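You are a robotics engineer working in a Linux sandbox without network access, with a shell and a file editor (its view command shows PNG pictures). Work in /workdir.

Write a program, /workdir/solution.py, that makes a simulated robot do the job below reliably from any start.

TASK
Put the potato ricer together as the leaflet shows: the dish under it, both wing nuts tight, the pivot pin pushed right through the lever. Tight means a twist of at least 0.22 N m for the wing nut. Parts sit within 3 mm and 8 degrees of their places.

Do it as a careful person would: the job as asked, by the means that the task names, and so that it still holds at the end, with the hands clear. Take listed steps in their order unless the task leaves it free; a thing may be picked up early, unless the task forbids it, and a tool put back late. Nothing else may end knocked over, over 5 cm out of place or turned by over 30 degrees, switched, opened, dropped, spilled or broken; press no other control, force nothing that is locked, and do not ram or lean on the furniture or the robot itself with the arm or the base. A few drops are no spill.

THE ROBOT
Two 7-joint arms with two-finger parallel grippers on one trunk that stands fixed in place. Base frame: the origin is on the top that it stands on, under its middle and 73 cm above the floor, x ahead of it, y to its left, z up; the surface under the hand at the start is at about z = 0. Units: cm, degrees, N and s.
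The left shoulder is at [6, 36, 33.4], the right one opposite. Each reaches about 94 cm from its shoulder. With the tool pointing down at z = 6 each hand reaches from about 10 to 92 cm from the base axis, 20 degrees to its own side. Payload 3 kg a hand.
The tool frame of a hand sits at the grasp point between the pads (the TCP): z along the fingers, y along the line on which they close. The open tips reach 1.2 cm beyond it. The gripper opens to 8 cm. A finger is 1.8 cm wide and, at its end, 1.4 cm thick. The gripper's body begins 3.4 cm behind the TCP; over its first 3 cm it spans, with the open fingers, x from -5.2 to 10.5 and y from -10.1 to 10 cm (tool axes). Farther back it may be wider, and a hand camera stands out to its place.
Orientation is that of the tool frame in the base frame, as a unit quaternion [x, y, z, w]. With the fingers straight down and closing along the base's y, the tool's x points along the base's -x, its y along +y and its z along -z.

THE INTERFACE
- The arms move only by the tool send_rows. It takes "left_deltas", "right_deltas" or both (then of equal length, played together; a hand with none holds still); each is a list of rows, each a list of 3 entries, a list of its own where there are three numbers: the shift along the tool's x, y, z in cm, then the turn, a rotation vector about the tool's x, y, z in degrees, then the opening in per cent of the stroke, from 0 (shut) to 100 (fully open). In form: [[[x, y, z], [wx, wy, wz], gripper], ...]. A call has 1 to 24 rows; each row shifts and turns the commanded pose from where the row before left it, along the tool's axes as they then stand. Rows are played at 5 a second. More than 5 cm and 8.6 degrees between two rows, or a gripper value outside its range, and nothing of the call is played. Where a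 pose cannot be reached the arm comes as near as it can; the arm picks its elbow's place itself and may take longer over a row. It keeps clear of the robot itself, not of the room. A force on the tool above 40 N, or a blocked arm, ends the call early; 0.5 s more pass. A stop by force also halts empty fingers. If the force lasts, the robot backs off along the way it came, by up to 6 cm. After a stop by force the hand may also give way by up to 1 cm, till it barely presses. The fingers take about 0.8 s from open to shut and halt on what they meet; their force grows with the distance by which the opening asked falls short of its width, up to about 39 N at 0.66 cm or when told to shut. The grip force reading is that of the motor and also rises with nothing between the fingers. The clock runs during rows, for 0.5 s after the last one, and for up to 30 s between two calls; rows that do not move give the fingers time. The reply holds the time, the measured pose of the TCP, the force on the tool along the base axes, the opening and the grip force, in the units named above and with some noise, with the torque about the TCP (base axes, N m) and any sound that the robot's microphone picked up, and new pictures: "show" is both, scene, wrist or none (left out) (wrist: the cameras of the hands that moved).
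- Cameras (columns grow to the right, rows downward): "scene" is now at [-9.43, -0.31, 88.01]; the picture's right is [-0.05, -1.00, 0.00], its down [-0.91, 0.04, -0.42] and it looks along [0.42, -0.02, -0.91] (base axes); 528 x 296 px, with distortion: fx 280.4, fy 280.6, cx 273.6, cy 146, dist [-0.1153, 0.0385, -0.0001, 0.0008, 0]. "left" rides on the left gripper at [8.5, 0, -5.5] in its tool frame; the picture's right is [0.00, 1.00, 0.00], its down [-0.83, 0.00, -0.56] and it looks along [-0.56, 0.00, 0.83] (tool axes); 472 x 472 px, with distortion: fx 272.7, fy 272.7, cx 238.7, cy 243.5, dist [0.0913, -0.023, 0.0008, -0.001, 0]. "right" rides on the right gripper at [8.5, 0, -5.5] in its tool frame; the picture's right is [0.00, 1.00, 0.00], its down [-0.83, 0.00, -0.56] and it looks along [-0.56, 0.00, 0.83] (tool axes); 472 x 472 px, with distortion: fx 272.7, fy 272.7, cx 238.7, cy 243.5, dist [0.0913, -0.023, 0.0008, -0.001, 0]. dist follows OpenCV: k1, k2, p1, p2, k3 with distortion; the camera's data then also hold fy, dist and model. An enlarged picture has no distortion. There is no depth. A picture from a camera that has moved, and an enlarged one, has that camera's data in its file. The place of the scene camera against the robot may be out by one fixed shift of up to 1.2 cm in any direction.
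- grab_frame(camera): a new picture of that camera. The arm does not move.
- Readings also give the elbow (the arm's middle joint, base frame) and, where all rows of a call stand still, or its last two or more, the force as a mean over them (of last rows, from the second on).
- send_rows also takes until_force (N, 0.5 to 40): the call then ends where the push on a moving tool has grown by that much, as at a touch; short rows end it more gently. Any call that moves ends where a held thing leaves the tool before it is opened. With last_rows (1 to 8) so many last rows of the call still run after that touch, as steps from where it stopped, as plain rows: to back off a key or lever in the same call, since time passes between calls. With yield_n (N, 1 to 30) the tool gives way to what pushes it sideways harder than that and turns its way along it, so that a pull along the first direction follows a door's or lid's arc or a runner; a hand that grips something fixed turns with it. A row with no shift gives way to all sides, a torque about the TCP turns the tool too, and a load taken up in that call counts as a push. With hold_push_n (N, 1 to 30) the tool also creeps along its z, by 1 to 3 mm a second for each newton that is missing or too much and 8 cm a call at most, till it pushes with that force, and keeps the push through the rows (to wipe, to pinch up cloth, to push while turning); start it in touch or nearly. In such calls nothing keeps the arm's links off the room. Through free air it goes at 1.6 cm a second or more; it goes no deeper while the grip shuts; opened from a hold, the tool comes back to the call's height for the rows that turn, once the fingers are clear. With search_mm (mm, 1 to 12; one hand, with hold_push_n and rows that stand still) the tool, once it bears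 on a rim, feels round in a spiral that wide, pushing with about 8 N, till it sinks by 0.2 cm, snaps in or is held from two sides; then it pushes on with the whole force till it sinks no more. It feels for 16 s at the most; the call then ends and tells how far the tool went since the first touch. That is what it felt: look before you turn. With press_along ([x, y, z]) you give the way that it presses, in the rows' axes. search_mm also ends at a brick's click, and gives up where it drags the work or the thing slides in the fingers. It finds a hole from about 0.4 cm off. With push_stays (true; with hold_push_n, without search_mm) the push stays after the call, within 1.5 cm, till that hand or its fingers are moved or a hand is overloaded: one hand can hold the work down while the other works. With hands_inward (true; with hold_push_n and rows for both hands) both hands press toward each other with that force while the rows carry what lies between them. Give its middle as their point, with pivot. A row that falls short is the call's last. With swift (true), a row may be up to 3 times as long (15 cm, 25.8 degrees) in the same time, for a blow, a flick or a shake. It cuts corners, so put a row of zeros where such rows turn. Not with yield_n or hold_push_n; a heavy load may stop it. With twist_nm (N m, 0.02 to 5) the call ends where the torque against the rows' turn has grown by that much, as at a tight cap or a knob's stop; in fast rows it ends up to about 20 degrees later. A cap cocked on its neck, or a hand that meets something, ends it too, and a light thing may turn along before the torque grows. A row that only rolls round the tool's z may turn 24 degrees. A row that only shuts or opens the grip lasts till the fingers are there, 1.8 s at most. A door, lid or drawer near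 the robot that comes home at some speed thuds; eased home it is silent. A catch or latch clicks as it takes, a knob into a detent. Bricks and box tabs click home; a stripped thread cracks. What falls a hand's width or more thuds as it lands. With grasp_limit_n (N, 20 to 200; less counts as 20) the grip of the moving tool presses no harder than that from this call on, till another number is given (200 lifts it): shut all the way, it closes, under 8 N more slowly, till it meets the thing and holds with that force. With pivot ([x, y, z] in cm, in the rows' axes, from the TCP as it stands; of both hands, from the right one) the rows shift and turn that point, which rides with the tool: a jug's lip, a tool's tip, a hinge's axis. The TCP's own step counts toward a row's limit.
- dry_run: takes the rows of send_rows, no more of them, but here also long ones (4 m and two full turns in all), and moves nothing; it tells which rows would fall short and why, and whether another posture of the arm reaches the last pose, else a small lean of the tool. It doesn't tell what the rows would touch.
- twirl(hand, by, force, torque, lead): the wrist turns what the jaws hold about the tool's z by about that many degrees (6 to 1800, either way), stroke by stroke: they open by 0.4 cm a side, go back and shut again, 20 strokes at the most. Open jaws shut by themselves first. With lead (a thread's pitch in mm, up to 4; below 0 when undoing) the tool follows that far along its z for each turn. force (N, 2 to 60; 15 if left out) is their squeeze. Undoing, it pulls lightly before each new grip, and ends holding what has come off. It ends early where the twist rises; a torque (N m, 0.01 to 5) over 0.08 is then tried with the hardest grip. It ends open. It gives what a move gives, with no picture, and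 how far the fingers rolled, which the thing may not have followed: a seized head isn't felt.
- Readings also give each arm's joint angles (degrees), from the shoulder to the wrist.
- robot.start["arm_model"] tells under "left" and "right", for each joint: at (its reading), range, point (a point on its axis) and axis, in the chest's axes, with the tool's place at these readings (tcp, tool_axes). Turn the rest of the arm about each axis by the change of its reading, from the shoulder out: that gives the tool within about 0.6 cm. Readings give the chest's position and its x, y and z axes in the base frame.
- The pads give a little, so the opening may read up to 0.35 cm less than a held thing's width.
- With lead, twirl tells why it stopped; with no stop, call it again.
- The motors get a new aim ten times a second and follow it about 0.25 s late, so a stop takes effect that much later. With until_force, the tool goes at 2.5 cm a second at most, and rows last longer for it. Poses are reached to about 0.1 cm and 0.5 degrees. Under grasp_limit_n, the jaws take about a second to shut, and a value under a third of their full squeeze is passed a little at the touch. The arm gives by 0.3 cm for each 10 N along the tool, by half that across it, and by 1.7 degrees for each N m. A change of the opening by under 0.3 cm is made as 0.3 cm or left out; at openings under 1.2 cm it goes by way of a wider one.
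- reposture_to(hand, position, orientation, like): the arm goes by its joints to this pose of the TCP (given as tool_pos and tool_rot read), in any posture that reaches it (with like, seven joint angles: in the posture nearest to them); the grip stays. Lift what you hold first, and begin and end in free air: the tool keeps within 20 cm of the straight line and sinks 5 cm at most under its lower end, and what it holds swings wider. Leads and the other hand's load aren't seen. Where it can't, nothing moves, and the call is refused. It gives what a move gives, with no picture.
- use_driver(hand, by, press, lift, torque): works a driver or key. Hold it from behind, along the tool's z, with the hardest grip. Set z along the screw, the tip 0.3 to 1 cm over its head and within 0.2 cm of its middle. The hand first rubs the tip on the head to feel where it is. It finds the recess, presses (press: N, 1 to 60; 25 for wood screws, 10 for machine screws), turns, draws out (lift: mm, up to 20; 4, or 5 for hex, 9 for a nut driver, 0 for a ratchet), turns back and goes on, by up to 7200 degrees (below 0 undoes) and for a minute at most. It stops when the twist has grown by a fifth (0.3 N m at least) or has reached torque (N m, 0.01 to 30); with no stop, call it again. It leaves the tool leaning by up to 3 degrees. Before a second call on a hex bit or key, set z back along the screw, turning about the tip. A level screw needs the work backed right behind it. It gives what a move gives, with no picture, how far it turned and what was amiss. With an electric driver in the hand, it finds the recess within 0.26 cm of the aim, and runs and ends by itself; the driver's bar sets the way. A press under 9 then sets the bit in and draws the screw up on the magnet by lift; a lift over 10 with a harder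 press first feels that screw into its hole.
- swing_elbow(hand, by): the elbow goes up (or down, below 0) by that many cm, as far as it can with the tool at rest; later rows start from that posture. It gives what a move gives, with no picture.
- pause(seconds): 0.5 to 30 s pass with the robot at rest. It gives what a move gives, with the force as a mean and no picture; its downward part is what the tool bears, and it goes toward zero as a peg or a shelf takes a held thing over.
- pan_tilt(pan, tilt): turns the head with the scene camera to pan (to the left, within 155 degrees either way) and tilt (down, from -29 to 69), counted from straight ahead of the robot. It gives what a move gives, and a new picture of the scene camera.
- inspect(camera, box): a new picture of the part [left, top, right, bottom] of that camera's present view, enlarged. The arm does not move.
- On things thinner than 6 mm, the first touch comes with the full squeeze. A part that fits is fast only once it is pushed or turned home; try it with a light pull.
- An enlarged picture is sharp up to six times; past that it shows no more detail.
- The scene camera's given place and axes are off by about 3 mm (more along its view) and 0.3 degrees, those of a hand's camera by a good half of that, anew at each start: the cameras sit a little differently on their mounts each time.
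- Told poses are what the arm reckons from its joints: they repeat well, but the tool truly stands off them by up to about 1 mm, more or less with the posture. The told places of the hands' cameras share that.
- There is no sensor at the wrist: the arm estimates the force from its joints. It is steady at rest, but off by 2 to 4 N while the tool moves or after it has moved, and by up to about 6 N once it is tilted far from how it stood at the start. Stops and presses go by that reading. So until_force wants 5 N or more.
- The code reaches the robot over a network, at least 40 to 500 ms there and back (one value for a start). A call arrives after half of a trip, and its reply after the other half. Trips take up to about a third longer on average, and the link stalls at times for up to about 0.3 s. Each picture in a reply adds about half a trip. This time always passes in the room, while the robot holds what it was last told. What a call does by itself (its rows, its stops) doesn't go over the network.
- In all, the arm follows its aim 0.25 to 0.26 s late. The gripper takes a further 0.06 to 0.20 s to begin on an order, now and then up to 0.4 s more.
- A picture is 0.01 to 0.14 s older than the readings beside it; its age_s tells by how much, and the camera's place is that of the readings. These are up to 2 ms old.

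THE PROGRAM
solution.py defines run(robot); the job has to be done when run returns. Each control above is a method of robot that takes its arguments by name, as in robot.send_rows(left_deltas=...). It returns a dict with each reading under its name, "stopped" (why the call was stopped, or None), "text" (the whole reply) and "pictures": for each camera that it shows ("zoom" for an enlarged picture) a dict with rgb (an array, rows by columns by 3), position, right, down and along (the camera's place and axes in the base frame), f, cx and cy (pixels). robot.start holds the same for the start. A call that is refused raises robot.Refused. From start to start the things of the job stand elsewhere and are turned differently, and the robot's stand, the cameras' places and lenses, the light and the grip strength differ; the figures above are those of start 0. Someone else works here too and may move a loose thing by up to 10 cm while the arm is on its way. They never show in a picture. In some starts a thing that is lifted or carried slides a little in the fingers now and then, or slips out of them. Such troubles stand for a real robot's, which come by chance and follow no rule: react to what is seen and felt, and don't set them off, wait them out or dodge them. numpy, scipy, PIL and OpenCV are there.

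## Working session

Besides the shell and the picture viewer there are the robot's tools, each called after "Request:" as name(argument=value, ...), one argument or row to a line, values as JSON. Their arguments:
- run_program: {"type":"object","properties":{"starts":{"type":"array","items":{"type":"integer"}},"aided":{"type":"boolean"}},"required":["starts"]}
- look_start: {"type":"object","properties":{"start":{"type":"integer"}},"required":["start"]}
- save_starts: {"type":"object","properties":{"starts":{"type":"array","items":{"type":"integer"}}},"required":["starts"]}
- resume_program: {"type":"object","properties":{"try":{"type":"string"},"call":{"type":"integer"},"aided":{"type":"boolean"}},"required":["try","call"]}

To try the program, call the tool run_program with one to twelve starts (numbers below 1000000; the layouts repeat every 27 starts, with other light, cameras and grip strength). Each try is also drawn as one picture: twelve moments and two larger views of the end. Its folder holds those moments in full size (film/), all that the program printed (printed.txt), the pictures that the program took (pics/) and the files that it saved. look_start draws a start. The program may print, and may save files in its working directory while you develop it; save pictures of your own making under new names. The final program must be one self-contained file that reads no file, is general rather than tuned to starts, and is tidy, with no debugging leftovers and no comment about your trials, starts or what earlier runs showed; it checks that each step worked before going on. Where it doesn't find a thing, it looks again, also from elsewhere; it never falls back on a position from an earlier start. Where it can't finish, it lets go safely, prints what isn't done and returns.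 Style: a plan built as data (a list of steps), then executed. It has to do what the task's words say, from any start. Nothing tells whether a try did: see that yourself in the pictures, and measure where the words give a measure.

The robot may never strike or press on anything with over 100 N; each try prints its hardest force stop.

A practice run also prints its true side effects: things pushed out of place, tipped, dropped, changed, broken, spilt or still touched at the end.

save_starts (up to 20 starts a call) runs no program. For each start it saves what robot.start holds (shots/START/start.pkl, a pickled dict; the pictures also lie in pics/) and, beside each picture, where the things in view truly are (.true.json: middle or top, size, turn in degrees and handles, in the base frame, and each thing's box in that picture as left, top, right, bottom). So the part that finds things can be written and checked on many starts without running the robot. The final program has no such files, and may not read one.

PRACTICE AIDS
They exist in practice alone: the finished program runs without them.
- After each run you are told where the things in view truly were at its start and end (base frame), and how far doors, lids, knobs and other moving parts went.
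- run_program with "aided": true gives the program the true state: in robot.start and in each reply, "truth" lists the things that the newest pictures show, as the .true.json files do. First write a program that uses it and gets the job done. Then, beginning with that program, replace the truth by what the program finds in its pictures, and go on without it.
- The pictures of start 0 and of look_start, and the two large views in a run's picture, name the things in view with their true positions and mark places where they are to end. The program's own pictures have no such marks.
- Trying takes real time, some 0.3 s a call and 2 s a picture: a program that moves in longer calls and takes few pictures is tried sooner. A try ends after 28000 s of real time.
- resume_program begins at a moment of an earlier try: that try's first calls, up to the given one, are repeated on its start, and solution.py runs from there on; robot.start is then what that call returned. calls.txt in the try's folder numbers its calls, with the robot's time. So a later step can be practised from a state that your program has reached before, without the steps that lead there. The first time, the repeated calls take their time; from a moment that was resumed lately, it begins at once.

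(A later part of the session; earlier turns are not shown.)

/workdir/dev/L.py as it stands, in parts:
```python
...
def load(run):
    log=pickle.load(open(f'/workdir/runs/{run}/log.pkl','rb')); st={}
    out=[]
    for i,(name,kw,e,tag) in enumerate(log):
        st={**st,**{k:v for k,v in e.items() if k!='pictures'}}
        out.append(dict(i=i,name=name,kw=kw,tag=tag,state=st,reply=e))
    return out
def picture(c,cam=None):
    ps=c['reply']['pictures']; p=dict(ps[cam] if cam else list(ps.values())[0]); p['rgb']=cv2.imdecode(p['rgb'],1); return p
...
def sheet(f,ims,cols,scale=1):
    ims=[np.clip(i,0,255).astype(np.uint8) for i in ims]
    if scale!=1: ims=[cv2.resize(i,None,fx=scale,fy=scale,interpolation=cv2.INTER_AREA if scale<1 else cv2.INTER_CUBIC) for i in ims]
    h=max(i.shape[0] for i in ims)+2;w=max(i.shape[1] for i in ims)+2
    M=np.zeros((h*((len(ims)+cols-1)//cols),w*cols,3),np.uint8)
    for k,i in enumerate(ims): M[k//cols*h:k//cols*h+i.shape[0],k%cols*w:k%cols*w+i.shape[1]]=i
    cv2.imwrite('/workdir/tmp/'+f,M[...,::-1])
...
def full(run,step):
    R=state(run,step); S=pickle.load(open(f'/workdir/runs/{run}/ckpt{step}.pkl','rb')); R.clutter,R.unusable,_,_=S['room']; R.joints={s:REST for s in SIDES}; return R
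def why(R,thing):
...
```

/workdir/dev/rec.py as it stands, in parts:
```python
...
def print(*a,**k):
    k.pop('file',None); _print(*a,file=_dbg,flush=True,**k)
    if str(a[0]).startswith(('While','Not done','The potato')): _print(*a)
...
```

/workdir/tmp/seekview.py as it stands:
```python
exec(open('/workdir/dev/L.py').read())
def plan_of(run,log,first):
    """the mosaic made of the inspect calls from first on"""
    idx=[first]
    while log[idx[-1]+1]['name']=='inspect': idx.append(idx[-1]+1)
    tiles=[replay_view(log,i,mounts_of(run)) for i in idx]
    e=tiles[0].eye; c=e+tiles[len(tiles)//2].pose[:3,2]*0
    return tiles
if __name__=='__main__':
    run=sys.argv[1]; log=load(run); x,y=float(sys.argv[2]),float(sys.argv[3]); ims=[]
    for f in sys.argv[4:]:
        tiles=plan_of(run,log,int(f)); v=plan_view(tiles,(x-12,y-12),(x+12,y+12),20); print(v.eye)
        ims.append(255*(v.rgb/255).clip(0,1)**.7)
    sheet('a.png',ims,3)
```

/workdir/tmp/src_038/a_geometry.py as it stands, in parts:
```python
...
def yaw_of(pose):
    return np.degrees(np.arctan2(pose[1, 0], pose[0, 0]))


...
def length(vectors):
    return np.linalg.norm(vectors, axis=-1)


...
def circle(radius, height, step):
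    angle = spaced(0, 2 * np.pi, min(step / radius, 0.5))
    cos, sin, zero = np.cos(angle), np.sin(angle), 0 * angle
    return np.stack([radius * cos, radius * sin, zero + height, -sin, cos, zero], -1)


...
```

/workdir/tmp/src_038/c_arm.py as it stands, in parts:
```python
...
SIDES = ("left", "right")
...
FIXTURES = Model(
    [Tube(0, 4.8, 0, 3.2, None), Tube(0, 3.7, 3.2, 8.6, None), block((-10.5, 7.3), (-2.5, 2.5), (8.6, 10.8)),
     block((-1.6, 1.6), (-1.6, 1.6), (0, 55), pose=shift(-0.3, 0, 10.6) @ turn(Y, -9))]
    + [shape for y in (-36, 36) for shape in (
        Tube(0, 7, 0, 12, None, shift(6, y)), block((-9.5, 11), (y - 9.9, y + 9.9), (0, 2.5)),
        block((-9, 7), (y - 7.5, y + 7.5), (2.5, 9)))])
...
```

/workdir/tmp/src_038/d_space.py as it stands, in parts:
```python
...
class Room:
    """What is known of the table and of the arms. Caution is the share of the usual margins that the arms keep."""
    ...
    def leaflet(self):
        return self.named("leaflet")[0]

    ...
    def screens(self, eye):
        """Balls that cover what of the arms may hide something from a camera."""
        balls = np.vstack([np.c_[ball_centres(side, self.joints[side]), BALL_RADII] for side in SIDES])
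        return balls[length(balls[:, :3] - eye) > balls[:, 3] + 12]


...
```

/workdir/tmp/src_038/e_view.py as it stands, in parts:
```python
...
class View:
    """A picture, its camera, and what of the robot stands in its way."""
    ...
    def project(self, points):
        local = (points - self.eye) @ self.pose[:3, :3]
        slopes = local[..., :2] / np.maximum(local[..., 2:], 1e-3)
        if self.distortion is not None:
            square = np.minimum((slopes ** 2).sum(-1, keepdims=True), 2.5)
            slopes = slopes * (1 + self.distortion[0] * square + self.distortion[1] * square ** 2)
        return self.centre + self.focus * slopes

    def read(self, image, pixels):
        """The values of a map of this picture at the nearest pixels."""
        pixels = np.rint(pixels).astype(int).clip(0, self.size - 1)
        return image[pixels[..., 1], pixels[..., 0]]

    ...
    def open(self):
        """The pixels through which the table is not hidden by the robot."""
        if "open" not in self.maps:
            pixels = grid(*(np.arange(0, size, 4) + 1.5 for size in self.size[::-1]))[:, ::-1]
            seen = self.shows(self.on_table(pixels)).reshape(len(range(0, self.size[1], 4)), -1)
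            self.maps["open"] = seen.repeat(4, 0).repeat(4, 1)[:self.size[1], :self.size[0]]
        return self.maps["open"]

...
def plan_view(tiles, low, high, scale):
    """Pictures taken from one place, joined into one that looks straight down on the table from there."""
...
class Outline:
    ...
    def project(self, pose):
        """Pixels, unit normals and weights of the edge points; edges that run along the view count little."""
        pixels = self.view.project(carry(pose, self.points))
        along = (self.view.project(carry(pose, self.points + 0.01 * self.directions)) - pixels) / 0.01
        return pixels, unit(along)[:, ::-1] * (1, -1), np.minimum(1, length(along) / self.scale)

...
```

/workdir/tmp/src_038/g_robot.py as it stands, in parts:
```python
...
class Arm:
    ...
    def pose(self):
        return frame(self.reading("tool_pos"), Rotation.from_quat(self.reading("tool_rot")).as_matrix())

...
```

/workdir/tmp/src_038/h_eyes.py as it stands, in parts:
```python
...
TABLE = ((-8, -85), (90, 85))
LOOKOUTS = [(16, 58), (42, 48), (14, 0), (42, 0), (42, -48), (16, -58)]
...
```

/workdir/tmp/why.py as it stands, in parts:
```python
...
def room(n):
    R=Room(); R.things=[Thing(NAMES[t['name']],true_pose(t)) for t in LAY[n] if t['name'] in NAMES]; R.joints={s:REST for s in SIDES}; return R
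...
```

Request:
run_program(
  starts=[43,44,46,47,48,51,52,53],
  aided=true,
)

```text
start 43: the program ran to its end; ended at 1058 s after 655 calls; force stops 0; side effects: none; picture: runs/038_start43/film.png
truly, at the start (base frame, cm): ricer stand middle [27.8, -23.9, 9.2], turned -71.0 degrees; mash dish middle [14.1, -4.3, 2.2], turned -116.0 degrees; spacer tube middle [19.8, 12.7, 2.8], turned -119.0 degrees; spacer tube middle [19.8, 6.5, 2.8], turned -64.0 degrees; ricer cradle middle [38.3, 7.2, 0.5], turned -94.0 degrees; ricing sieve middle [42.4, -10.2, 1.0], turned -83.0 degrees; ricer barrel middle [42.4, -27.5, 3.0], turned -91.0 degrees; ricer plunger middle [43.4, -36.9, 5.5], turned -83.0 degrees; ricer bridge middle [28.6, -45.1, 2.4], turned -90.0 degrees; ricer lever middle [26.5, -59.3, 0.9], turned -85.0 degrees; pivot pin middle [39.0, -44.5, 1.0], turned -78.0 degrees; wing nut middle [27.4, 2.4, 1.0], turned -53.0 degrees; wing nut middle [42.3, -51.4, 1.0], turned -53.0 degrees; ricer leaflet middle [58.4, -28.0, 13.3], turned -91.0 degrees
truly, at the end (base frame, cm): ricer stand middle [26.4, -10.8, 9.2], turned -103.0 degrees; mash dish middle [26.5, -10.8, 3.7], turned -39.0 degrees; spacer tube middle [24.9, -17.7, 4.3], turned -122.0 degrees; spacer tube middle [28.0, -4.1, 4.3], turned -87.0 degrees; ricer cradle middle [26.4, -10.9, 7.5], turned -103.0 degrees; ricing sieve middle [26.5, -10.9, 8.4], turned -148.0 degrees; ricer barrel middle [26.5, -10.9, 10.7], turned -154.0 degrees; ricer plunger middle [26.5, -10.8, 13.2], turned -47.0 degrees; ricer bridge middle [26.6, -10.9, 18.2], turned -103.0 degrees; ricer lever middle [22.5, -10.0, 19.5], turned -103.0 degrees; pivot pin middle [45.9,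 2.1, 1.0], turned 123.0 degrees; wing nut middle [28.0, -4.0, 17.8], turned -145.0 degrees; wing nut middle [24.9, -17.7, 17.8], turned -152.0 degrees
While trying to put on the first wing nut: no hand can get at the nut.
While trying to put the pivot pin in: the pin does not stay still in the fingers.
While trying to put the pivot pin in: the pin does not stay still in the fingers.
While trying to put the pivot pin in: the pin does not stay still in the fingers.
While trying to put the pivot pin in: the pin does not stay still in the fingers.
While trying to put the pivot pin in: the pin does not stay still in the fingers.
While trying to put the pivot pin in: the pin does not stay still in the fingers.
While trying to put the pivot pin in: the pin does not stay still in the fingers.
While trying to put the pivot pin in: the pin does not stay still in the fingers.
Not done: put the pivot pin in; press the pivot pin home; take the hands away.

start 44: the program ran to its end; ended at 1144 s after 589 calls; force stops 0; side effects: none; picture: runs/038_start44/film.png
truly, at the start (base frame, cm): ricer stand middle [17.4, -21.1, 9.2], turned -89.0 degrees; mash dish middle [17.1, -2.7, 2.2], turned -84.0 degrees; spacer tube middle [14.2, 11.9, 2.8], turned -108.0 degrees; spacer tube middle [21.7, 7.0, 2.8], turned -71.0 degrees; ricer cradle middle [36.2, 3.7, 0.5], turned -95.0 degrees; ricing sieve middle [37.1, -14.4, 1.0], turned -113.0 degrees; ricer barrel middle [36.0, -30.1, 3.0], turned -102.0 degrees; ricer plunger middle [35.5, -40.9, 5.5], turned -102.0 degrees; ricer bridge middle [22.9, -41.5, 2.4], turned -88.0 degrees; pivot pin middle [33.6, -49.2, 1.0], turned -116.0 degrees; wing nut middle [26.4, 5.6, 1.0], turned -115.0 degrees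; wing nut middle [46.0, -46.2, 1.0], turned -44.0 degrees; ricer leaflet middle [54.9, -18.5, 13.3], turned -93.0 degrees
truly, at the end (base frame, cm): ricer stand middle [30.0, 1.2, 9.2], turned -128.0 degrees; mash dish middle [30.0, 1.2, 3.7], turned 6.0 degrees; spacer tube middle [25.7, -4.3, 4.3], turned -95.0 degrees; spacer tube middle [34.3, 6.8, 4.3], turned -98.0 degrees; ricer cradle middle [30.0, 1.2, 7.5], turned 52.0 degrees; ricing sieve middle [30.1, 1.2, 8.4], turned -42.0 degrees; ricer barrel middle [30.1, 1.2, 10.7], turned 131.0 degrees; ricer plunger middle [30.2, 1.3, 13.2], turned 10.0 degrees; ricer bridge middle [30.3, 1.1, 18.2], turned -128.0 degrees; ricer lever middle [26.9, 3.8, 19.5], turned -127.0 degrees; pivot pin middle [33.3, -2.7, 19.4], turned -127.0 degrees; wing nut middle [34.3, 6.8, 17.8], turned -158.0 degrees; wing nut middle [25.7, -4.3, 17.8], turned 21.0 degrees
The potato ricer is put together.

start 46: the program ran to its end; ended at 947 s after 527 calls; force stops 0; side effects: none; picture: runs/038_start46/film.png
truly, at the start (base frame, cm): ricer stand middle [22.8, -19.0, 9.2], turned -105.0 degrees; mash dish middle [12.1, 0.0, 2.2], turned -74.0 degrees; spacer tube middle [18.0, 10.0, 2.8], turned -124.0 degrees; spacer tube middle [28.6, 14.9, 2.8], turned -97.0 degrees; ricer cradle middle [37.7, 6.3, 0.5], turned -97.0 degrees; ricing sieve middle [38.9, -10.3, 1.0], turned -82.0 degrees; ricer barrel middle [40.9, -21.7, 3.0], turned -84.0 degrees; ricer plunger middle [42.6, -35.4, 5.5], turned -73.0 degrees; ricer bridge middle [25.0, -40.4, 2.4], turned -93.0 degrees; ricer lever middle [40.1, -53.9, 0.9], turned -84.0 degrees; pivot pin middle [34.8, -45.8, 1.0], turned -100.0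 degrees; wing nut middle [26.0, 25.0, 1.0], turned -120.0 degrees; wing nut middle [41.1, -43.4, 1.0], turned -82.0 degrees; ricer leaflet middle [59.4, -24.4, 13.3], turned -87.0 degrees
truly, at the end (base frame, cm): ricer stand middle [28.5, 1.5, 9.2], turned -103.0 degrees; mash dish middle [28.5, 1.4, 3.7], turned -157.0 degrees; spacer tube middle [26.9, -5.3, 4.3], turned -148.0 degrees; spacer tube middle [30.2, 8.2, 4.3], turned -81.0 degrees; ricer cradle middle [28.5, 1.5, 7.5], turned -103.0 degrees; ricing sieve middle [28.5, 1.5, 8.4], turned -65.0 degrees; ricer barrel middle [28.5, 1.5, 10.7], turned -68.0 degrees; ricer plunger middle [28.5, 1.6, 13.2], turned 2.0 degrees; ricer bridge middle [28.8, 1.4, 18.2], turned -104.0 degrees; ricer lever middle [24.6, 2.5, 19.5], turned -103.0 degrees; pivot pin middle [33.1, -0.8, 19.4], turned -103.0 degrees; wing nut middle [30.2, 8.3, 17.8], turned -139.0 degrees; wing nut middle [26.9, -5.3, 17.8], turned 41.0 degrees
The potato ricer is put together.

start 47: the program ran to its end; ended at 1191 s after 575 calls; force stops 0; side effects: none; picture: runs/038_start47/film.png
truly, at the start (base frame, cm): ricer stand middle [21.9, 34.2, 9.2], turned -88.0 degrees; spacer tube middle [32.0, 61.1, 2.8], turned -87.0 degrees; spacer tube middle [31.2, 54.2, 2.8], turned -96.0 degrees; ricer cradle middle [40.8, 57.5, 0.5], turned -86.0 degrees; ricing sieve middle [36.9, 41.8, 1.0], turned -107.0 degrees; ricer barrel middle [37.4, 25.7, 3.0], turned -103.0 degrees; ricer plunger middle [35.3, 14.4, 5.5], turned -116.0 degrees; ricer bridge middle [14.1, 13.0, 2.4], turned -110.0 degrees; ricer lever middle [27.3, -4.6, 0.9], turned -65.0 degrees; pivot pin middle [27.5, 13.9, 1.0],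 turned -81.0 degrees; wing nut middle [28.6, 71.1, 1.0], turned -68.0 degrees; wing nut middle [49.4, 11.2, 1.0], turned -82.0 degrees; ricer leaflet middle [57.6, 41.2, 13.3], turned -90.0 degrees
truly, at the end (base frame, cm): ricer stand middle [28.5, -2.3, 9.2], turned -78.0 degrees; mash dish middle [28.5, -2.2, 3.7], turned -144.0 degrees; spacer tube middle [30.0, -9.1, 4.3], turned -167.0 degrees; spacer tube middle [27.1, 4.6, 4.3], turned 150.0 degrees; ricer cradle middle [28.6, -2.2, 7.5], turned -78.0 degrees; ricing sieve middle [28.6, -2.2, 8.4], turned -128.0 degrees; ricer barrel middle [28.6, -2.1, 10.7], turned -1.0 degrees; ricer plunger middle [28.6, -2.2, 13.2], turned -115.0 degrees; ricer bridge middle [28.8, -2.3, 18.2], turned -78.0 degrees; ricer lever middle [24.6, -3.2, 19.5], turned -77.0 degrees; pivot pin middle [33.7, -2.4, 19.4], turned -78.0 degrees; wing nut middle [30.0, -9.1, 17.8], turned 63.0 degrees; wing nut middle [27.1, 4.6, 17.8], turned -111.0 degrees
The potato ricer is put together.

start 48: the program ran to its end; ended at 1275 s after 793 calls; force stops 0; side effects: none; picture: runs/038_start48/film.png
truly, at the start (base frame, cm): ricer stand middle [17.3, -21.6, 9.2], turned -95.0 degrees; mash dish middle [12.8, -1.4, 2.2], turned -94.0 degrees; spacer tube middle [13.8, 7.2, 2.8], turned -118.0 degrees; spacer tube middle [22.7, 0.9, 2.8], turned -67.0 degrees; ricer cradle middle [31.8, 1.2, 0.5], turned -94.0 degrees; ricing sieve middle [35.9, -13.9, 1.0], turned -89.0 degrees; ricer barrel middle [38.2, -27.7, 3.0], turned -118.0 degrees; ricer plunger middle [36.0, -39.6, 5.5], turned -94.0 degrees; ricer bridge middle [22.6, -42.9, 2.4], turned -97.0 degrees; ricer lever middle [27.1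, -61.9, 0.9], turned -126.0 degrees; pivot pin middle [34.6, -50.5, 1.0], turned -97.0 degrees; wing nut middle [17.1, 13.7, 1.0], turned -116.0 degrees; wing nut middle [45.5, -49.8, 1.0], turned -97.0 degrees; ricer leaflet middle [55.2, -20.5, 13.3], turned -92.0 degrees
truly, at the end (base frame, cm): ricer stand middle [29.7, 1.7, 9.2], turned -120.0 degrees; mash dish middle [29.7, 1.6, 3.7], turned -152.0 degrees; spacer tube middle [33.2, 7.8, 4.3], turned -139.0 degrees; spacer tube middle [26.2, -4.4, 4.3], turned 12.0 degrees; ricer cradle middle [29.7, 1.8, 7.5], turned -120.0 degrees; ricing sieve middle [29.8, 1.8, 8.4], turned -70.0 degrees; ricer barrel middle [29.8, 1.7, 10.7], turned 158.0 degrees; ricer plunger middle [29.7, 1.7, 13.2], turned 26.0 degrees; ricer bridge middle [29.9, 1.6, 18.2], turned -120.0 degrees; ricer lever middle [27.1, -61.9, 0.9], turned -126.0 degrees; pivot pin middle [34.6, -50.5, 1.0], turned -97.0 degrees; wing nut middle [33.2, 7.8, 17.8], turned -153.0 degrees; wing nut middle [45.5, -49.8, 1.0], turned -97.0 degrees
While trying to set the stand within reach: the cradle was not seen between the fingers.
While trying to put on the second wing nut: no hand can get at the nut.
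While trying to put on the second wing nut: no hand can get at the nut.
While trying to put on the second wing nut: no hand can get at the nut.
While trying to put on the second wing nut: no hand can get at the nut.
While trying to put on the second wing nut: no hand can get at the nut.
While trying to put on the second wing nut: the nut was not found.
While trying to put on the second wing nut: the nut was not found.
While trying to put on the second wing nut: the nut was not found.
Not done: put on the second wing nut; tighten the second wing nut; lay the lever in the bridge; line up the eye of the lever; put the pivot pin in; press the pivot pin home; take the hands away.

start 51: the program ran to its end; ended at 1373 s after 675 calls; force stops 1, the hardest at 40 N; side effects: none; picture: runs/038_start51/film.png
truly, at the start (base frame, cm): ricer stand middle [25.6, 33.4, 9.2], turned -97.0 degrees; mash dish middle [23.9, 52.8, 2.2], turned -86.0 degrees; ricer cradle middle [41.1, 60.3, 0.5], turned -83.0 degrees; ricing sieve middle [39.9, 44.1, 1.0], turned -61.0 degrees; ricer barrel middle [40.3, 26.1, 3.0], turned -94.0 degrees; ricer plunger middle [39.4, 13.8, 5.5], turned -73.0 degrees; ricer bridge middle [15.6, 11.7, 2.4], turned -79.0 degrees; ricer lever middle [25.1, -6.3, 0.9], turned -77.0 degrees; pivot pin middle [30.5, 13.0, 1.0], turned -117.0 degrees; wing nut middle [44.3, 1.9, 1.0], turned -81.0 degrees; ricer leaflet middle [59.4, 31.4, 13.3], turned -92.0 degrees
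truly, at the end (base frame, cm): ricer stand middle [26.3, -0.4, 9.2], turned -83.0 degrees; mash dish middle [26.4, -0.5, 3.7], turned 152.0 degrees; spacer tube middle [25.5, 6.5, 4.3], turned 176.0 degrees; spacer tube middle [27.1, -7.4, 4.3], turned -160.0 degrees; ricer cradle middle [26.3, -0.4, 7.5], turned 97.0 degrees; ricing sieve middle [26.4, -0.4, 8.4], turned -105.0 degrees; ricer barrel middle [26.4, -0.4, 10.7], turned -138.0 degrees; ricer plunger middle [26.3, -0.4, 13.2], turned -117.0 degrees; ricer bridge middle [26.5, -0.4, 18.2], turned -83.0 degrees; ricer lever middle [22.3, -0.9, 19.5], turned -83.0 degrees; pivot pin middle [31.4, -1.0, 19.4], turned -83.0 degrees; wing nut middle [27.1, -7.4, 17.8], turned 64.0 degrees; wing nut middle [25.5, 6.5, 17.8], turned -118.0 degrees
While trying to put the dish in its ring: the dish slipped out of the right hand.
While trying to put the dish in its ring: the dish slipped out of the right hand.
While trying to slide the cradle down the posts: the fingers did not close properly on the cradle.
The potato ricer is put together.

start 52: the program ran to its end; ended at 722 s after 742 calls; force stops 0; side effects: none; picture: runs/038_start52/film.png
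truly, at the start (base frame, cm): ricer stand middle [24.7, 33.2, 9.2], turned -64.0 degrees; mash dish middle [23.0, 53.3, 2.2], turned -100.0 degrees; spacer tube middle [32.4, 56.1, 2.8], turned -75.0 degrees; ricer cradle middle [41.1, 60.3, 0.5], turned -87.0 degrees; ricing sieve middle [41.6, 39.2, 1.0], turned -82.0 degrees; ricer barrel middle [40.8, 26.7, 3.0], turned -87.0 degrees; ricer plunger middle [36.2, 14.8, 5.5], turned -103.0 degrees; ricer bridge middle [19.2, 10.8, 2.4], turned -84.0 degrees; ricer lever middle [35.2, -6.5, 0.9], turned -88.0 degrees; pivot pin middle [46.1, 16.0, 1.0], turned -72.0 degrees; wing nut middle [32.3, 66.1, 1.0], turned -113.0 degrees; wing nut middle [49.1, 5.6, 1.0], turned -92.0 degrees; ricer leaflet middle [58.5, 42.0, 13.3], turned -88.0 degrees
truly, at the end (base frame, cm): ricer stand middle [30.7, 0.1, 9.2], turned -85.0 degrees; mash dish middle [30.7, 0.1, 3.7], turned -168.0 degrees; spacer tube middle [30.0, 7.1, 4.3], turned -16.0 degrees; ricer cradle middle [41.1, 60.3, 0.5], turned -87.0 degrees; ricing sieve middle [41.6, 39.2, 1.0], turned -82.0 degrees; ricer barrel middle [40.8, 26.7, 3.0], turned -87.0 degrees; ricer plunger middle [56.1, 12.1, 5.5], turned -123.0 degrees; ricer bridge middle [52.3, -14.0, 3.5], turned 6.0 degrees; ricer lever middle [49.7, -9.9, 0.9], turned 136.0 degrees; pivot pin middle [46.1, 16.0, 1.0], turned -72.0 degrees; wing nut middle [32.3, 66.1, 1.0], turned -113.0 degrees; wing nut middle [49.1, 5.6, 1.0], turned -92.0 degrees
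While trying to set the stand within reach: the lever slipped out of the left hand.
While trying to set the stand within reach: the lever was not found.
While trying to set the stand within reach: found no place to put the lever down.
While trying to slip on the first spacer: the spacer slipped out of the left hand.
While trying to slip on the first spacer: the spacer does not sit in its place.
While trying to slip on the first spacer: the spacer was not found.
While trying to slip on the first spacer: the spacer was not found.
While trying to slip on the first spacer: the spacer was not found.
While trying to slip on the first spacer: the spacer was not found.
While trying to slip on the first spacer: the spacer was not found.
While trying to slip on the first spacer: the spacer was not found.
Not done: slip on the first spacer; slip on the second spacer; slide the cradle down the posts; put the sieve in the cradle; put the barrel in the sieve; put the plunger in the barrel; put the bridge on the posts; put on the first wing nut; tighten the first wing nut; put on the second wing nut; tighten the second wing nut; lay the lever in the bridge; line up the eye of the lever; put the pivot pin in; press the pivot pin home; take the hands away.

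start 53: the program ran to its end; ended at 1171 s after 616 calls; force stops 0; side effects: none; picture: runs/038_start53/film.png
truly, at the start (base frame, cm): ricer stand middle [24.8, -15.3, 9.2], turned -81.0 degrees; mash dish middle [15.1, 3.1, 2.2], turned -75.0 degrees; spacer tube middle [16.4, 16.3, 2.8], turned -64.0 degrees; spacer tube middle [25.3, 14.7, 2.8], turned -103.0 degrees; ricer cradle middle [40.3, 9.9, 0.5], turned -95.0 degrees; ricing sieve middle [37.8, -5.0, 1.0], turned -90.0 degrees; ricer barrel middle [40.6, -23.3, 3.0], turned -112.0 degrees; ricer plunger middle [37.9, -34.3, 5.5], turned -110.0 degrees; ricer bridge middle [23.0, -37.0, 2.4], turned -93.0 degrees; ricer lever middle [32.6, -55.1, 0.9], turned -95.0 degrees; pivot pin middle [35.4, -43.5, 1.0], turned -68.0 degrees; wing nut middle [28.9, 20.4, 1.0], turned -97.0 degrees; wing nut middle [45.9, -45.5, 1.0], turned -48.0 degrees; ricer leaflet middle [57.9, -7.5, 13.3], turned -92.0 degrees; green lid knob middle [23.5, -67.5, 1.7], turned -180.0 degrees; short vented board middle [33.5, -80.5, 3.2], turned -90.0 degrees
truly, at the end (base frame, cm): ricer stand middle [26.7, 1.1, 9.2], turned -95.0 degrees; mash dish middle [26.9, 1.1, 3.7], turned -150.0 degrees; spacer tube middle [26.1, -5.9, 4.3], turned 43.0 degrees; spacer tube middle [27.2, 8.1, 4.3], turned -99.0 degrees; ricer cradle middle [26.7, 1.1, 7.5], turned -95.0 degrees; ricing sieve middle [26.7, 1.2, 8.4], turned -122.0 degrees; ricer barrel middle [26.7, 1.2, 10.7], turned -87.0 degrees; ricer plunger middle [26.7, 1.2, 13.2], turned -25.0 degrees; ricer bridge middle [26.9, 1.1, 18.2], turned -94.0 degrees; ricer lever middle [32.6, -55.1, 0.9], turned -95.0 degrees; pivot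 pin middle [35.4, -43.5, 1.0], turned -68.0 degrees; wing nut middle [27.2, 8.1, 17.8], turned -142.0 degrees; wing nut middle [39.1, -30.9, 0.8], turned 107.0 degrees
While trying to put the bridge on the posts: no free way for the left arm.
While trying to put on the first wing nut: the nut slipped out of the right hand.
While trying to put on the second wing nut: the nut slipped out of the right hand.
While trying to put on the second wing nut: no hand can get at the nut.
While trying to put on the second wing nut: no hand can get at the nut.
While trying to put on the second wing nut: no hand can get at the nut.
While trying to put on the second wing nut: no hand can get at the nut.
While trying to put on the second wing nut: no hand can get at the nut.
While trying to put on the second wing nut: no hand can get at the nut.
While trying to put on the second wing nut: the nut was not found.
Not done: put on the second wing nut; tighten the second wing nut; lay the lever in the bridge; line up the eye of the lever; put the pivot pin in; press the pivot pin home; take the hands away.
```

```bash
cd /workdir; echo --43; awk '/^== 17/,0' runs/038_start43/dbg.txt | head -24 | cut -c1-170; echo --48; sed -n 4,20p runs/038_start48/dbg.txt | cut -c1-150; awk '/^== 11/,0' runs/038_start48/dbg.txt | grep -v "^stroke\|stopped\|^plan nut None" | head -50 | cut -c1-150
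```

```text
--43
== 17 put the pivot pin in 928.0 #538 cpu 215
plan pin right 41.2 8.0
   located pin 0.71 err [0.08 0.01 0.  ] yaw -0.5 tilt 0.0/0 #543 cpu 216
there pin [-0.03 -0.    0.06  0.2   0.84  0.08] 0.72 #546 cpu 217
grip pin 1.98 23.8
hold pin [-0.12  0.    0.14  0.48 -1.14  0.61] 0.81
   held pin 0.81 err [ 0.06  0.11 -0.1 ] yaw -0.8 tilt 1.2/0 #549 cpu 217
hold pin [-0.06  0.   -0.08  0.09  4.5  -0.49] 0.69
   held pin 0.69 err [ 0.05  0.03 -0.14] yaw -0.2 tilt 4.6/1 #552 cpu 218
hold pin [ 0.06 -0.    0.08 -0.01 -4.76  0.01] 0.75
   held pin 0.75 err [0.06 0.2  0.08] yaw -0.1 tilt 4.6/3 #556 cpu 219
hold pin [-0.06  0.   -0.08  0.09  4.68 -0.  ] 0.69
   held pin 0.69 err [ 0.05  0.02 -0.07] yaw 0.4 tilt 4.6/1 #560 cpu 220
While trying to put the pivot pin in: the pin does not stay still in the fingers.
hold pin [ 0.05 -0.    0.08 -0.02 -4.64  0.05] 0.75
   held pin 0.75 err [0.09 0.12 0.09] yaw -0.1 tilt 4.8/3 #564 cpu 221
hold pin [-0.06  0.   -0.08 -0.01  4.57 -0.1 ] 0.7
   held pin 0.70 err [ 0.1   0.04 -0.09] yaw 0.3 tilt 4.5/2 #568 cpu 222
hold pin [ 0.05 -0.    0.08 -0.02 -4.63  0.09] 0.75
   held pin 0.75 err [0.14 0.2  0.07] yaw 0.1 tilt 4.6/3 #572 cpu 223
While trying to put the pivot pin in: the pin does not stay still in the fingers.
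hold pin [-0.06  0.   -0.08  0.1   4.85  0.06] 0.67
   held pin 0.67 err [ 0.06 -0.01 -0.04] yaw -0.5 tilt 4.7/1 #576 cpu 224
hold pin [ 0.05 -0.    0.08 -0.08 -4.79 -0.01] 0.75
--48
== 1 find the parts 12.6 #9 cpu 1
identify stand 0.39@17,-21/0
identify leaflet 0.46@47,-20/0 0.20@54,-44/0 0.20@27,-57/0
identify dish 0.39@13,-1/0
identify bridge 0.55@23,-43/0 0.48@23,-43/0
identify cradle 0.63@32,1/0
identify lever 0.31@27,-61/0 0.23@55,-43/0 0.15@27,-63/0
identify pin 0.30@35,-51/0 0.30@35,-51/0 0.28@35,-51/0
identify sieve 0.43@36,-14/0
identify barrel 0.37@38,-28/0 0.16@36,-40/0 0.10@37,-19/0
identify plunger 0.40@36,-40/0 0.17@36,-41/0 0.14@38,-18/0
identify spacer 0.64@14,7/0 0.42@23,1/0
identify spacer 0.42@23,1/0
identify nut 0.25@46,-50/0 0.22@17,14/0 0.09@36,-56/0
identify nut 0.22@17,14/0 0.11@35,-70/0 0.09@36,-56/0
== 2 set the stand within reach 36.2 #63 cpu 47
site 14.8 [29.39  0.54] 62 ['dish', 'cradle', 'spacer']
== 11 put on the first wing nut 635.8 #359 cpu 193
plan nut right 26.0 10.0
   located nut 0.64 err [-0.01 -0.01  0.  ] yaw 0.1 tilt 0.0/0 #363 cpu 194
there nut [-0.01  0.04 -0.05  0.76  0.09 -0.33] 0.64 #366 cpu 194
grip nut 3.52 32.2
hold nut [ 0.02  0.02  0.03  0.75 -0.12  0.56] 0.69
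   held nut 0.69 err [-0.06  0.04 -0.  ] yaw -0.1 tilt 0.6/0 #369 cpu 198
hold nut [-0.    0.01  0.    0.35 -0.06  0.26] 0.69
   held nut 0.69 err [-0.03  0.01  0.01] yaw -1.1 tilt 0.9/0 #372 cpu 201
guide post [ 0.   -0.02  0.03 -0.01  0.05  0.  ] 0.53
   stand stand 0.53 err [0.06 0.   0.  ] yaw 0.2 tilt 0.0/0 #373 cpu 201
lower nut 0.72 [0.03 0.05 0.72] [-0.8, 0.2, -0.4] #375 cpu 201
felt nut -0.01 [-0.04 -0.03 -0.01] [0.8, 1.2, -2.2] #376 cpu 201
hold nut [-0.01  0.   -0.01  0.44 -0.07  0.46] 0.7
   held nut 0.70 err [ 0.   -0.02  0.05] yaw -0.9 tilt 1.1/0 #377 cpu 205
seat nut [-0.03  0.08 -0.06 -0.23 -0.51 -0.38] 0.71
   seated nut 0.71 err [ 0.05 -0.02 -0.05] yaw 0.2 tilt 0.0/0 #380 cpu 205
== 12 tighten the first wing nut 676.4 #380 cpu 205
nut [-0.05  0.03 -0.    0.01 -0.06 -0.27] 17.55 0.64
   nut nut 0.64 err [-0.01 -0.05 -0.05] yaw -0.1 tilt 0.0/0 #385 cpu 213
grip nut 1.8 33.1
top up [-0.05, 0.26, 0.36] 1.76 #462 cpu 213
nut [  0.01   0.01  -0.77  -0.11   0.01 147.34] 16.77 0.63
   nut nut 0.63 err [-0.11 -0.03 -0.03] yaw 0.2 tilt 0.0/0 #466 cpu 218
== 13 put on the second wing nut 834.6 #466 cpu 218
While trying to put on the second wing nut: no hand can get at the nut.
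While trying to put on the second wing nut: no hand can get at the nut.
identify nut 0.25@36,-53/90 0.11@46,-50/0 0.04@25,-78/90
   located nut 0.46 err [-9.3  -3.42  0.92] yaw 25.6 tilt 90.0/0 #482 cpu 228
While trying to put on the second wing nut: no hand can get at the nut.
identify nut 0.19@36,-69/90 0.16@36,-54/90 0.15@45,-51/90
not located nut 0.28
identify nut 0.21@37,-55/90 0.18@36,-54/90 0.15@46,-50/0
not located nut 0.29
identify nut 0.15@46,-50/0 0.14@45,-51/90 0.14@36,-69/90
   located nut 0.60 err [0.04 0.02 0.  ] yaw 0.4 tilt 0.0/0 #527 cpu 269
While trying to put on the second wing nut: no hand can get at the nut.
identify nut 0.12@37,-55/90 0.05@65,-43/90
identify nut 0.14@36,-69/90 0.09@36,-54/90 0.08@37,-55/90
identify nut 0.16@39,3/90 0.10@24,-6/90 0.09@36,-69/90
   located nut 0.31 err [  6.22  -4.68 -15.88] yaw 31.7 tilt 90.0/0 #564 cpu 306
While trying to put on the second wing nut: no hand can get at the nut.
identify nut 0.19@40,6/90 0.17@38,-3/90 0.16@26,-9/90
not located nut 0.24
identify nut 0.18@26,-9/90 0.17@37,-4/90 0.13@34,-23/90
not located nut 0.2
identify nut 0.21@5,-4/90 0.16@37,-4/90 0.13@34,-23/90
not located nut 0.27
identify nut 0.16@37,-4/90 0.12@24,-6/90 0.12@5,-4/90
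not located nut 0.19
```

```bash
cd /workdir && echo --52; awk '/^== 2/,0' runs/038_start52/dbg.txt | grep -v "^there\|^hold\|^grip\|^plan" | head -90 | cut -c1-150; echo --53; awk '/^== 13/,0' runs/038_start53/dbg.txt | uniq | head -24 | cut -c1-150
```

```text
--52
== 2 set the stand within reach 37.2 #63 cpu 44
site 14.7 [30.1 -0. ] 98 ['bridge', 'lever', 'plunger']
   located lever 0.80 err [-0.09 -0.01  0.  ] yaw 0.0 tilt 0.0/0 #66 cpu 47
   #73 send_rows stopped in row 4 (left hand): the held thing left the tool; the commanded pose is now the  heard: thud
While trying to set the stand within reach: the lever slipped out of the left hand.
site 10.7 [30.1 -0. ] 98 ['bridge', 'plunger']
   located bridge 0.74 err [ 0.08 -0.04  0.  ] yaw 0.3 tilt 0.0/0 #81 cpu 52
   held bridge 0.62 err [ 0.14 -0.02 -0.02] yaw 0.6 tilt 1.0/0 #87 cpu 54
   held bridge 0.68 err [-0.12 -0.06  0.11] yaw -0.3 tilt 0.3/1 #90 cpu 57
   #92 send_rows stopped in row 5 (right hand): the force on the tool changed by as much as was asked; the  
lower bridge 1.75 [ 0.12 -0.04  1.75] [-1.4, -2.8, -0.6] #92 cpu 57
   held bridge 0.64 err [-0.08 -0.11  0.02] yaw 0.1 tilt 0.5/0 #96 cpu 59
   #98 send_rows stopped in row 4 (right hand): the force on the tool changed by as much as was asked; the  
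lower bridge 1.79 [0.05 0.04 1.79] [-1.1, -2.4, -0.9] #98 cpu 59
   held bridge 0.62 err [-0.05 -0.08 -0.07] yaw -0.5 tilt 0.7/0 #102 cpu 62
   #104 send_rows stopped in row 5 (right hand): the force on the tool changed by as much as was asked; the  
lower bridge 1.75 [ 0.05 -0.02  1.75] [-1.1, -0.7, -1.1] #104 cpu 62
   #105 send_rows stopped in row 3 (right hand): the force on the tool changed by as much as was asked; the  
lower bridge 1.75 [-0.03  0.04  1.75] [-0.3, -1.6, -1.4] #105 cpu 62
   held bridge 0.69 err [-0.15 -0.02  0.37] yaw 0.7 tilt 2.4/3 #111 cpu 64
   #113 send_rows stopped in row 4 (right hand): the force on the tool changed by as much as was asked; the  
lower bridge 1.75 [-0.01  0.01  1.75] [-1.2, -2.3, -1.1] #113 cpu 64
   #115 REFUSED reposture_to it found no way there; nothing moved
   held bridge 0.68 err [-0.04 -0.01  0.06] yaw -0.1 tilt 1.2/1 #120 cpu 67
   #122 send_rows stopped in row 6 (right hand): the force on the tool changed by as much as was asked; the  
lower bridge 1.35 [-0.04  0.03  1.35] [-1.0, -2.1, -1.5] #122 cpu 67
   #123 send_rows stopped in row 6 (right hand): the force on the tool changed by as much as was asked; the  
lower bridge 0.95 [0.04 0.02 0.95] [-0.8, -2.4, 0.6] #123 cpu 67
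   #124 send_rows stopped in row 5 (right hand): the force on the tool changed by as much as was asked; the  
lower bridge 0.67 [ 0.03 -0.04  0.67] [-0.4, -1.8, 0.4] #124 cpu 67
aside bridge [ 52. -14.]
site 6.7 [30.1 -0. ] 98 ['plunger']
   located plunger 0.86 err [-0.09 -0.01  0.  ]  tilt 0.0/0 #130 cpu 77
   held plunger 0.70 err [-0.08 -0.02 -0.  ]  tilt 0.3/0 #136 cpu 79
   held plunger 0.71 err [-0.09 -0.04 -0.04]  tilt 0.1/0 #139 cpu 80
   #141 send_rows stopped in row 5 (right hand): the force on the tool changed by as much as was asked; the  
lower plunger 1.84 [-0.03 -0.02  1.84] [-1.1, -1.5, 0.0] #141 cpu 80
   held plunger 0.69 err [-0.04 -0.05  0.04]  tilt 0.8/1 #145 cpu 82
   #147 send_rows stopped in row 9 (right hand): the force on the tool changed by as much as was asked; the  
lower plunger -0.0 [ 0.13  0.04 -0.  ] [-1.0, -2.2, 1.7] #147 cpu 82
aside plunger [56. 12.]
site 2.7 [30.1 -0. ] 98 []
identify lever 0.14@41,-35/0 0.10@43,-26/0 0.04@37,-35/90
identify lever 0.13@43,-22/0 0.13@41,-35/0 0.11@59,-1/0
identify lever 0.14@43,-22/0 0.13@42,-34/0 0.12@41,-27/0
identify lever 0.13@42,-34/0 0.12@41,-27/0 0.11@59,-1/0
While trying to set the stand within reach: the lever was not found.
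site 2.7 [30.1 -0. ] 98 []
identify lever 0.13@38,-35/0 0.11@43,-27/90 0.09@45,-35/90
identify lever 0.29@50,-11/90 0.16@59,-0/0 0.12@38,-35/0
   located lever 0.32 err [ 0.52 -1.39  1.2 ] yaw 3.2 tilt 90.0/0 #248 cpu 118
While trying to set the stand within reach: found no place to put the lever down.
site 2.7 [30.1 -0. ] 98 []
   located stand 0.77 err [-0.01 -0.08  0.  ] yaw -0.5 tilt 0.0/0 #251 cpu 125
   located stand 0.80 err [-0.16 -0.09  0.  ] yaw 0.2 tilt 0.0/0 #259 cpu 126
== 3 put the dish in its ring 352.1 #259 cpu 126
   located dish 0.68 err [-0.05  0.13  0.  ]  tilt 0.0/0 #263 cpu 129
   held dish 0.64 err [-0.02  0.08  0.47]  tilt 2.3/3 #269 cpu 131
   held dish 0.65 err [0.07 0.05 0.1 ]  tilt 0.7/1 #273 cpu 132
guide stand [-0.12  0.19 -0.04 -0.   -0.05  0.01] 0.59
   stand stand 0.59 err [0.01 0.05 0.  ] yaw 0.2 tilt 0.0/0 #274 cpu 132
   #276 send_rows stopped in row 5 (left hand): the force on the tool changed by as much as was asked; the c 
lower dish 0.01 [ 0.05 -0.01  0.01] [1.0, 1.0, 2.5] #276 cpu 132
   held dish 0.73 err [0.01 0.05 0.  ]  tilt 0.4/0 #277 cpu 134
seat dish [ 0.02 -0.04 -0.09  0.02 -0.21  0.01] 0.65
   seated dish 0.65 err [0.01 0.05 0.  ]  tilt 0.0/0 #280 cpu 134
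== 4 slip on the first spacer 387.2 #280 cpu 134
   located spacer 0.83 err [-0.08  0.03  0.  ]  tilt 0.0/0 #284 cpu 139
   #289 send_rows stopped in row 8 (left hand): the held thing left the tool; the commanded pose is now the  heard: thud
While trying to slip on the first spacer: the spacer slipped out of the left hand.
identify spacer 0.31@41,42/90
   located spacer 0.58 err [ 1.93 -1.75  1.47]  tilt 90.0/119 #302 cpu 141
   located spacer 0.52 err [ 1.74 -1.97  1.47]  tilt 90.0/119 #306 cpu 142
   held spacer 0.58 err [ 1.97 -2.05  2.81]  tilt 101.2/119 #312 cpu 143
   held spacer 0.85 err [ 1.14 -0.23  0.35]  tilt 19.5/18 #315 cpu 144
   held spacer 0.83 err [ 0.13 -0.03 -0.05]  tilt 0.7/2 #319 cpu 145
guide post [ 0.2  -0.06  0.03  0.02  0.01 -0.  ] 0.21
whole [ 0.06 -0.23 -0.01  0.   -0.01  0.29] 0.65
lower spacer -0.28 [ 0.11  0.   -0.28] [0.6, -0.3, 1.0] #324 cpu 146
   held spacer 0.76 err [ 0.17  0.02 -0.06]  tilt 0.1/1 #325 cpu 147
   #326 send_rows  heard: thud
seat spacer [0. 0. 0. 0. 0. 0.] 0.0
perched spacer [ 0.55  0.57  8.81 -0.23  4.19 -0.01] 0.13
seat spacer [0. 0. 0. 0. 0. 0.] 0.0
perched spacer [ 0.26 -0.23  8.28  3.84  1.31 -0.04] 0.02
While trying to slip on the first spacer: the spacer does not sit in its place.
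identify spacer 0.10@55,21/90
identify spacer 0.11@41,-26/90 0.10@55,21/90 0.04@36,-26/90
identify spacer 0.11@41,-26/90 0.07@32,-26/90 0.05@20,-24/90
identify spacer 0.11@42,-35/90 0.10@41,-27/90 0.10@32,-27/90
--53
== 13 put on the second wing nut 860.5 #431 cpu 210
plan nut right 14.2 2.0
   located nut 0.70 err [ 0.1  -0.01  0.  ] yaw 0.7 tilt 0.0/0 #436 cpu 211
there nut [-0.02  0.03  0.06 -0.08  0.21 -0.16] 0.64 #439 cpu 211
grip nut 1.79 38.0
hold nut [-0.09  0.   -0.12  0.08 -0.    0.25] 0.66
   held nut 0.66 err [-0.09  0.07  0.04] yaw -0.4 tilt 0.2/0 #442 cpu 214
   #444 reposture_to stopped (right hand): the held thing left the tool; the commanded pose is now the measured heard: thud|stopped (right hand): the 
While trying to put on the second wing nut: the nut slipped out of the right hand.
identify nut 0.23@38,-32/90 0.16@48,-28/90 0.12@52,-31/90
   located nut 0.41 err [-1.02 -1.4   1.52] yaw 6.2 tilt 90.0/124 #461 cpu 223
plan nut None inf None
While trying to put on the second wing nut: no hand can get at the nut.
plan nut None inf None
While trying to put on the second wing nut: no hand can get at the nut.
identify nut 0.13@38,-32/90
identify nut 0.15@38,-32/90 0.14@38,-32/90 0.10@22,-67/90
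   located nut 0.42 err [-1.1  -1.36  1.52] yaw 1.9 tilt 90.0/124 #480 cpu 241
plan nut None inf None
While trying to put on the second wing nut: no hand can get at the nut.
identify nut 0.08@38,-32/90
identify nut 0.09@38,-32/90 0.08@25,-68/90
identify nut 0.16@48,-28/90 0.12@25,-68/90 0.11@17,-73/90
   located nut 0.35 err [10.56  3.17  1.52] yaw 86.1 tilt 90.0/124 #519 cpu 276
```

```bash
cd /workdir && cat > tmp/t6.py <<'E'
exec(open('/workdir/dev/L.py').read())
R=full(sys.argv[1],int(sys.argv[2])); t=[t for t in R.things if t.name=='nut' and not t.fitted]; t=t[int(sys.argv[3])]
print(t.pose[:3,3],yaw_of(t.pose),R.leaflet.pose[:3,3],yaw_of(R.leaflet.pose)); why(R,t)
c=R.clutter; c=c[length(c[:,:2]-t.pose[:2,3])<12]; 
for z in np.unique(c[:,2].round()): k=c[c[:,2].round()==z]; print(z,len(k),k[:,:2].min(0),k[:,:2].max(0),'%.1f'%length(k[:,:2]-t.pose[:2,3]).min())
E
python3 tmp/t6.py 038_start48 13 0 | head -16;  python3 tmp/t6.py 038_start43 11 0 | head -12; awk '/^== 11/,/^== 12/' runs/038_start43/dbg.txt | grep "plan\|While\|aside\|located"; python3 tmp/seekview.py 038_start48 46 -50 470
```

```text
[ 45.55 -49.81   0.  ] 81.67219151218397 [ 47.25 -19.59   0.  ] -91.48641487754342
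-0.3 right cost 0 hand 0.0 joint 29 arm 5.7 own 23.7 [ 45.55 -49.81   1.45] [ 103.  -37. -135.  143.  -71.   27.  -51.]
-0.3 right cost 0 hand 0.0 joint 26 arm 5.7 own 24.8 [ 45.55 -49.81   1.45] [ -2.  24. -11. 148.  30.   9.  57.]
-0.3 right cost 2 hand 0.0 joint 28 arm 4.8 own 25.3 [ 45.55 -49.81   1.65] [ -38.   24.   17.  146.   29.   17. -132.]
-0.3 right cost 2 hand 0.0 joint 24 arm 4.5 own 24.3 [ 45.55 -49.81   1.65] [ 29.  31. -35. 150.  21.   6.  75.]
-0.3 right cost 2 hand 0.0 joint 27 arm 4.5 own 24.6 [ 45.55 -49.81   1.65] [ -3.  24. -17. 147. -47.  11. -54.]
2.0 53 [ 37. -61.] [ 43. -45.] 4.7
4.0 53 [ 37. -61.] [ 43. -45.] 4.7
5.0 53 [ 37. -61.] [ 43. -45.] 4.7
7.0 53 [ 37. -61.] [ 43. -45.] 4.7
[27.6   2.55  0.  ] 124.9259142330374 [ 50.45 -28.71   0.  ] -90.83606629154923
0.2 left cost 2 hand 0.5 joint 25 arm 3.0 own 21.7 [27.6   2.55  1.65] [ -26.   56.   61.  149. -114.   41.   75.]
0.0 left cost 8 hand 0.4 joint 22 arm 6.7 own 20.7 [27.6   2.55  1.76] [ -29.   58.   60.  152. -142.   42.   93.]
0.0 right cost 8 hand 0.4 joint 26 arm 4.2 own 29.2 [27.6   2.55  1.76] [   1.   65.   67.  128.  -84.   87. -183.]
0.0 right cost 18 hand 0.4 joint 52 arm 7.4 own 30.1 [27.6   2.55  1.77] [ 39.  41.  34. 122. -59.  74.  -9.]
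0.0 left cost 10 hand 0.4 joint 26 arm 2.4 own 21.6 [27.6   2.55  1.65] [-11.  40.  47. 148. -59.  17. -57.]
plan nut left 32.7 10.0
   located nut 0.66 err [ 0.09 -0.05  0.  ] yaw -0.3 tilt 0.0/0 #284 cpu 153
plan nut None inf None
plan nut None inf None
plan nut None inf None
plan nut None inf None
plan nut None inf None
plan nut None inf None
plan nut None inf None
plan nut None inf None
While trying to put on the first wing nut: no hand can get at the nut.
plan nut right 26.9 8.0
   located nut 0.68 err [0.08 0.03 0.  ] yaw -0.5 tilt 0.0/0 #291 cpu 156Traceback (most recent call last):
  File "/workdir/tmp/seekview.py", line 12, in <module>
    tiles=plan_of(run,log,int(f)); v=plan_view(tiles,(x-12,y-12),(x+12,y+12),20); print(v.eye)
  File "/workdir/tmp/seekview.py", line 6, in plan_of
    tiles=[replay_view(log,i,mounts_of(run)) for i in idx]
           ~~~~~~~~~~~^^^^^^^^^^^^^^^^^^^^^^
  File "<string>", line 73, in replay_view
KeyError: 'camera'
```

View /workdir/tmp/a.png

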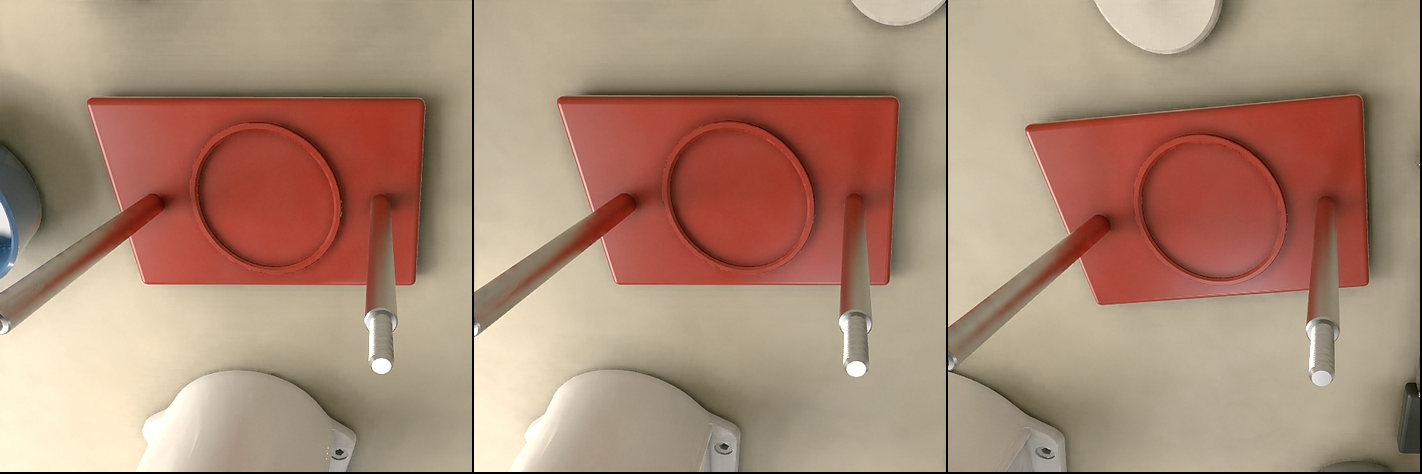

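```bash
cd /workdir && cat > tmp/chartview.py <<'E'
__name__='x'
exec(open('/workdir/tmp/seekview.py').read())
def survey_views(run,log):
    last=int([l for l in open(f'/workdir/runs/{run}/dbg.txt') if l.startswith('== 2')][0].split('#')[1].split()[0]); first=int([l for l in open(f'/workdir/runs/{run}/dbg.txt') if l.startswith('== 1')][0].split('#')[1].split()[0]); V=[]
    for i in range(first+1,last+1):
        c=log[i]
        if c['name']=='inspect' and log[i-1]['name']!='inspect':
            if c['kw']['camera']=='scene':
                idx=list(itertools.takewhile(lambda k:log[k]['name']=='inspect',range(i,last+1))); room=Room(); room.joints={k:np.array(c['state'][k+'_joint angles']) for k in SIDES}
                p=picture(log[i-1],'scene'); w=View(p,balls=room.screens(np.array(p['position'])),hand=FIXTURES.shapes)
                V.append(plan_view([View(picture(log[k]),w.pose,w.balls,w.hand) for k in idx],*TABLE,9))
            else:
                tiles=plan_of(run,log,i); e=tiles[0].eye; g=e-tiles[0].pose[:3,2]*e[2]/tiles[0].pose[2,2]; x,y=min(LOOKOUTS,key=lambda s:length(s-g[:2]))
                V.append(plan_view(tiles,(x-25,y-30),(x+25,y+30),9))
    return V
if len(sys.argv)>3:
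    run=sys.argv[1]; log=load(run); R=full(run,2); x,y=float(sys.argv[2]),float(sys.argv[3]); ims=[]
    for v in survey_views(run,log):
        w=plan_view([v],(x-16,y-20),(x+16,y+20),11)
        if w.blank.mean()>.8: continue
        im=np.uint8(255*(w.rgb/255).clip(0,1)**.7)
        for p in w.project(R.clutter*(1,1,0)).astype(int): cv2.circle(im,tuple(p.tolist()),1,(255,0,0),-1)
        ims.append(im)
    sheet('a.png',ims,3)
E
python3 tmp/chartview.py 038_start48 42 -55
```

```text
(no output)
```

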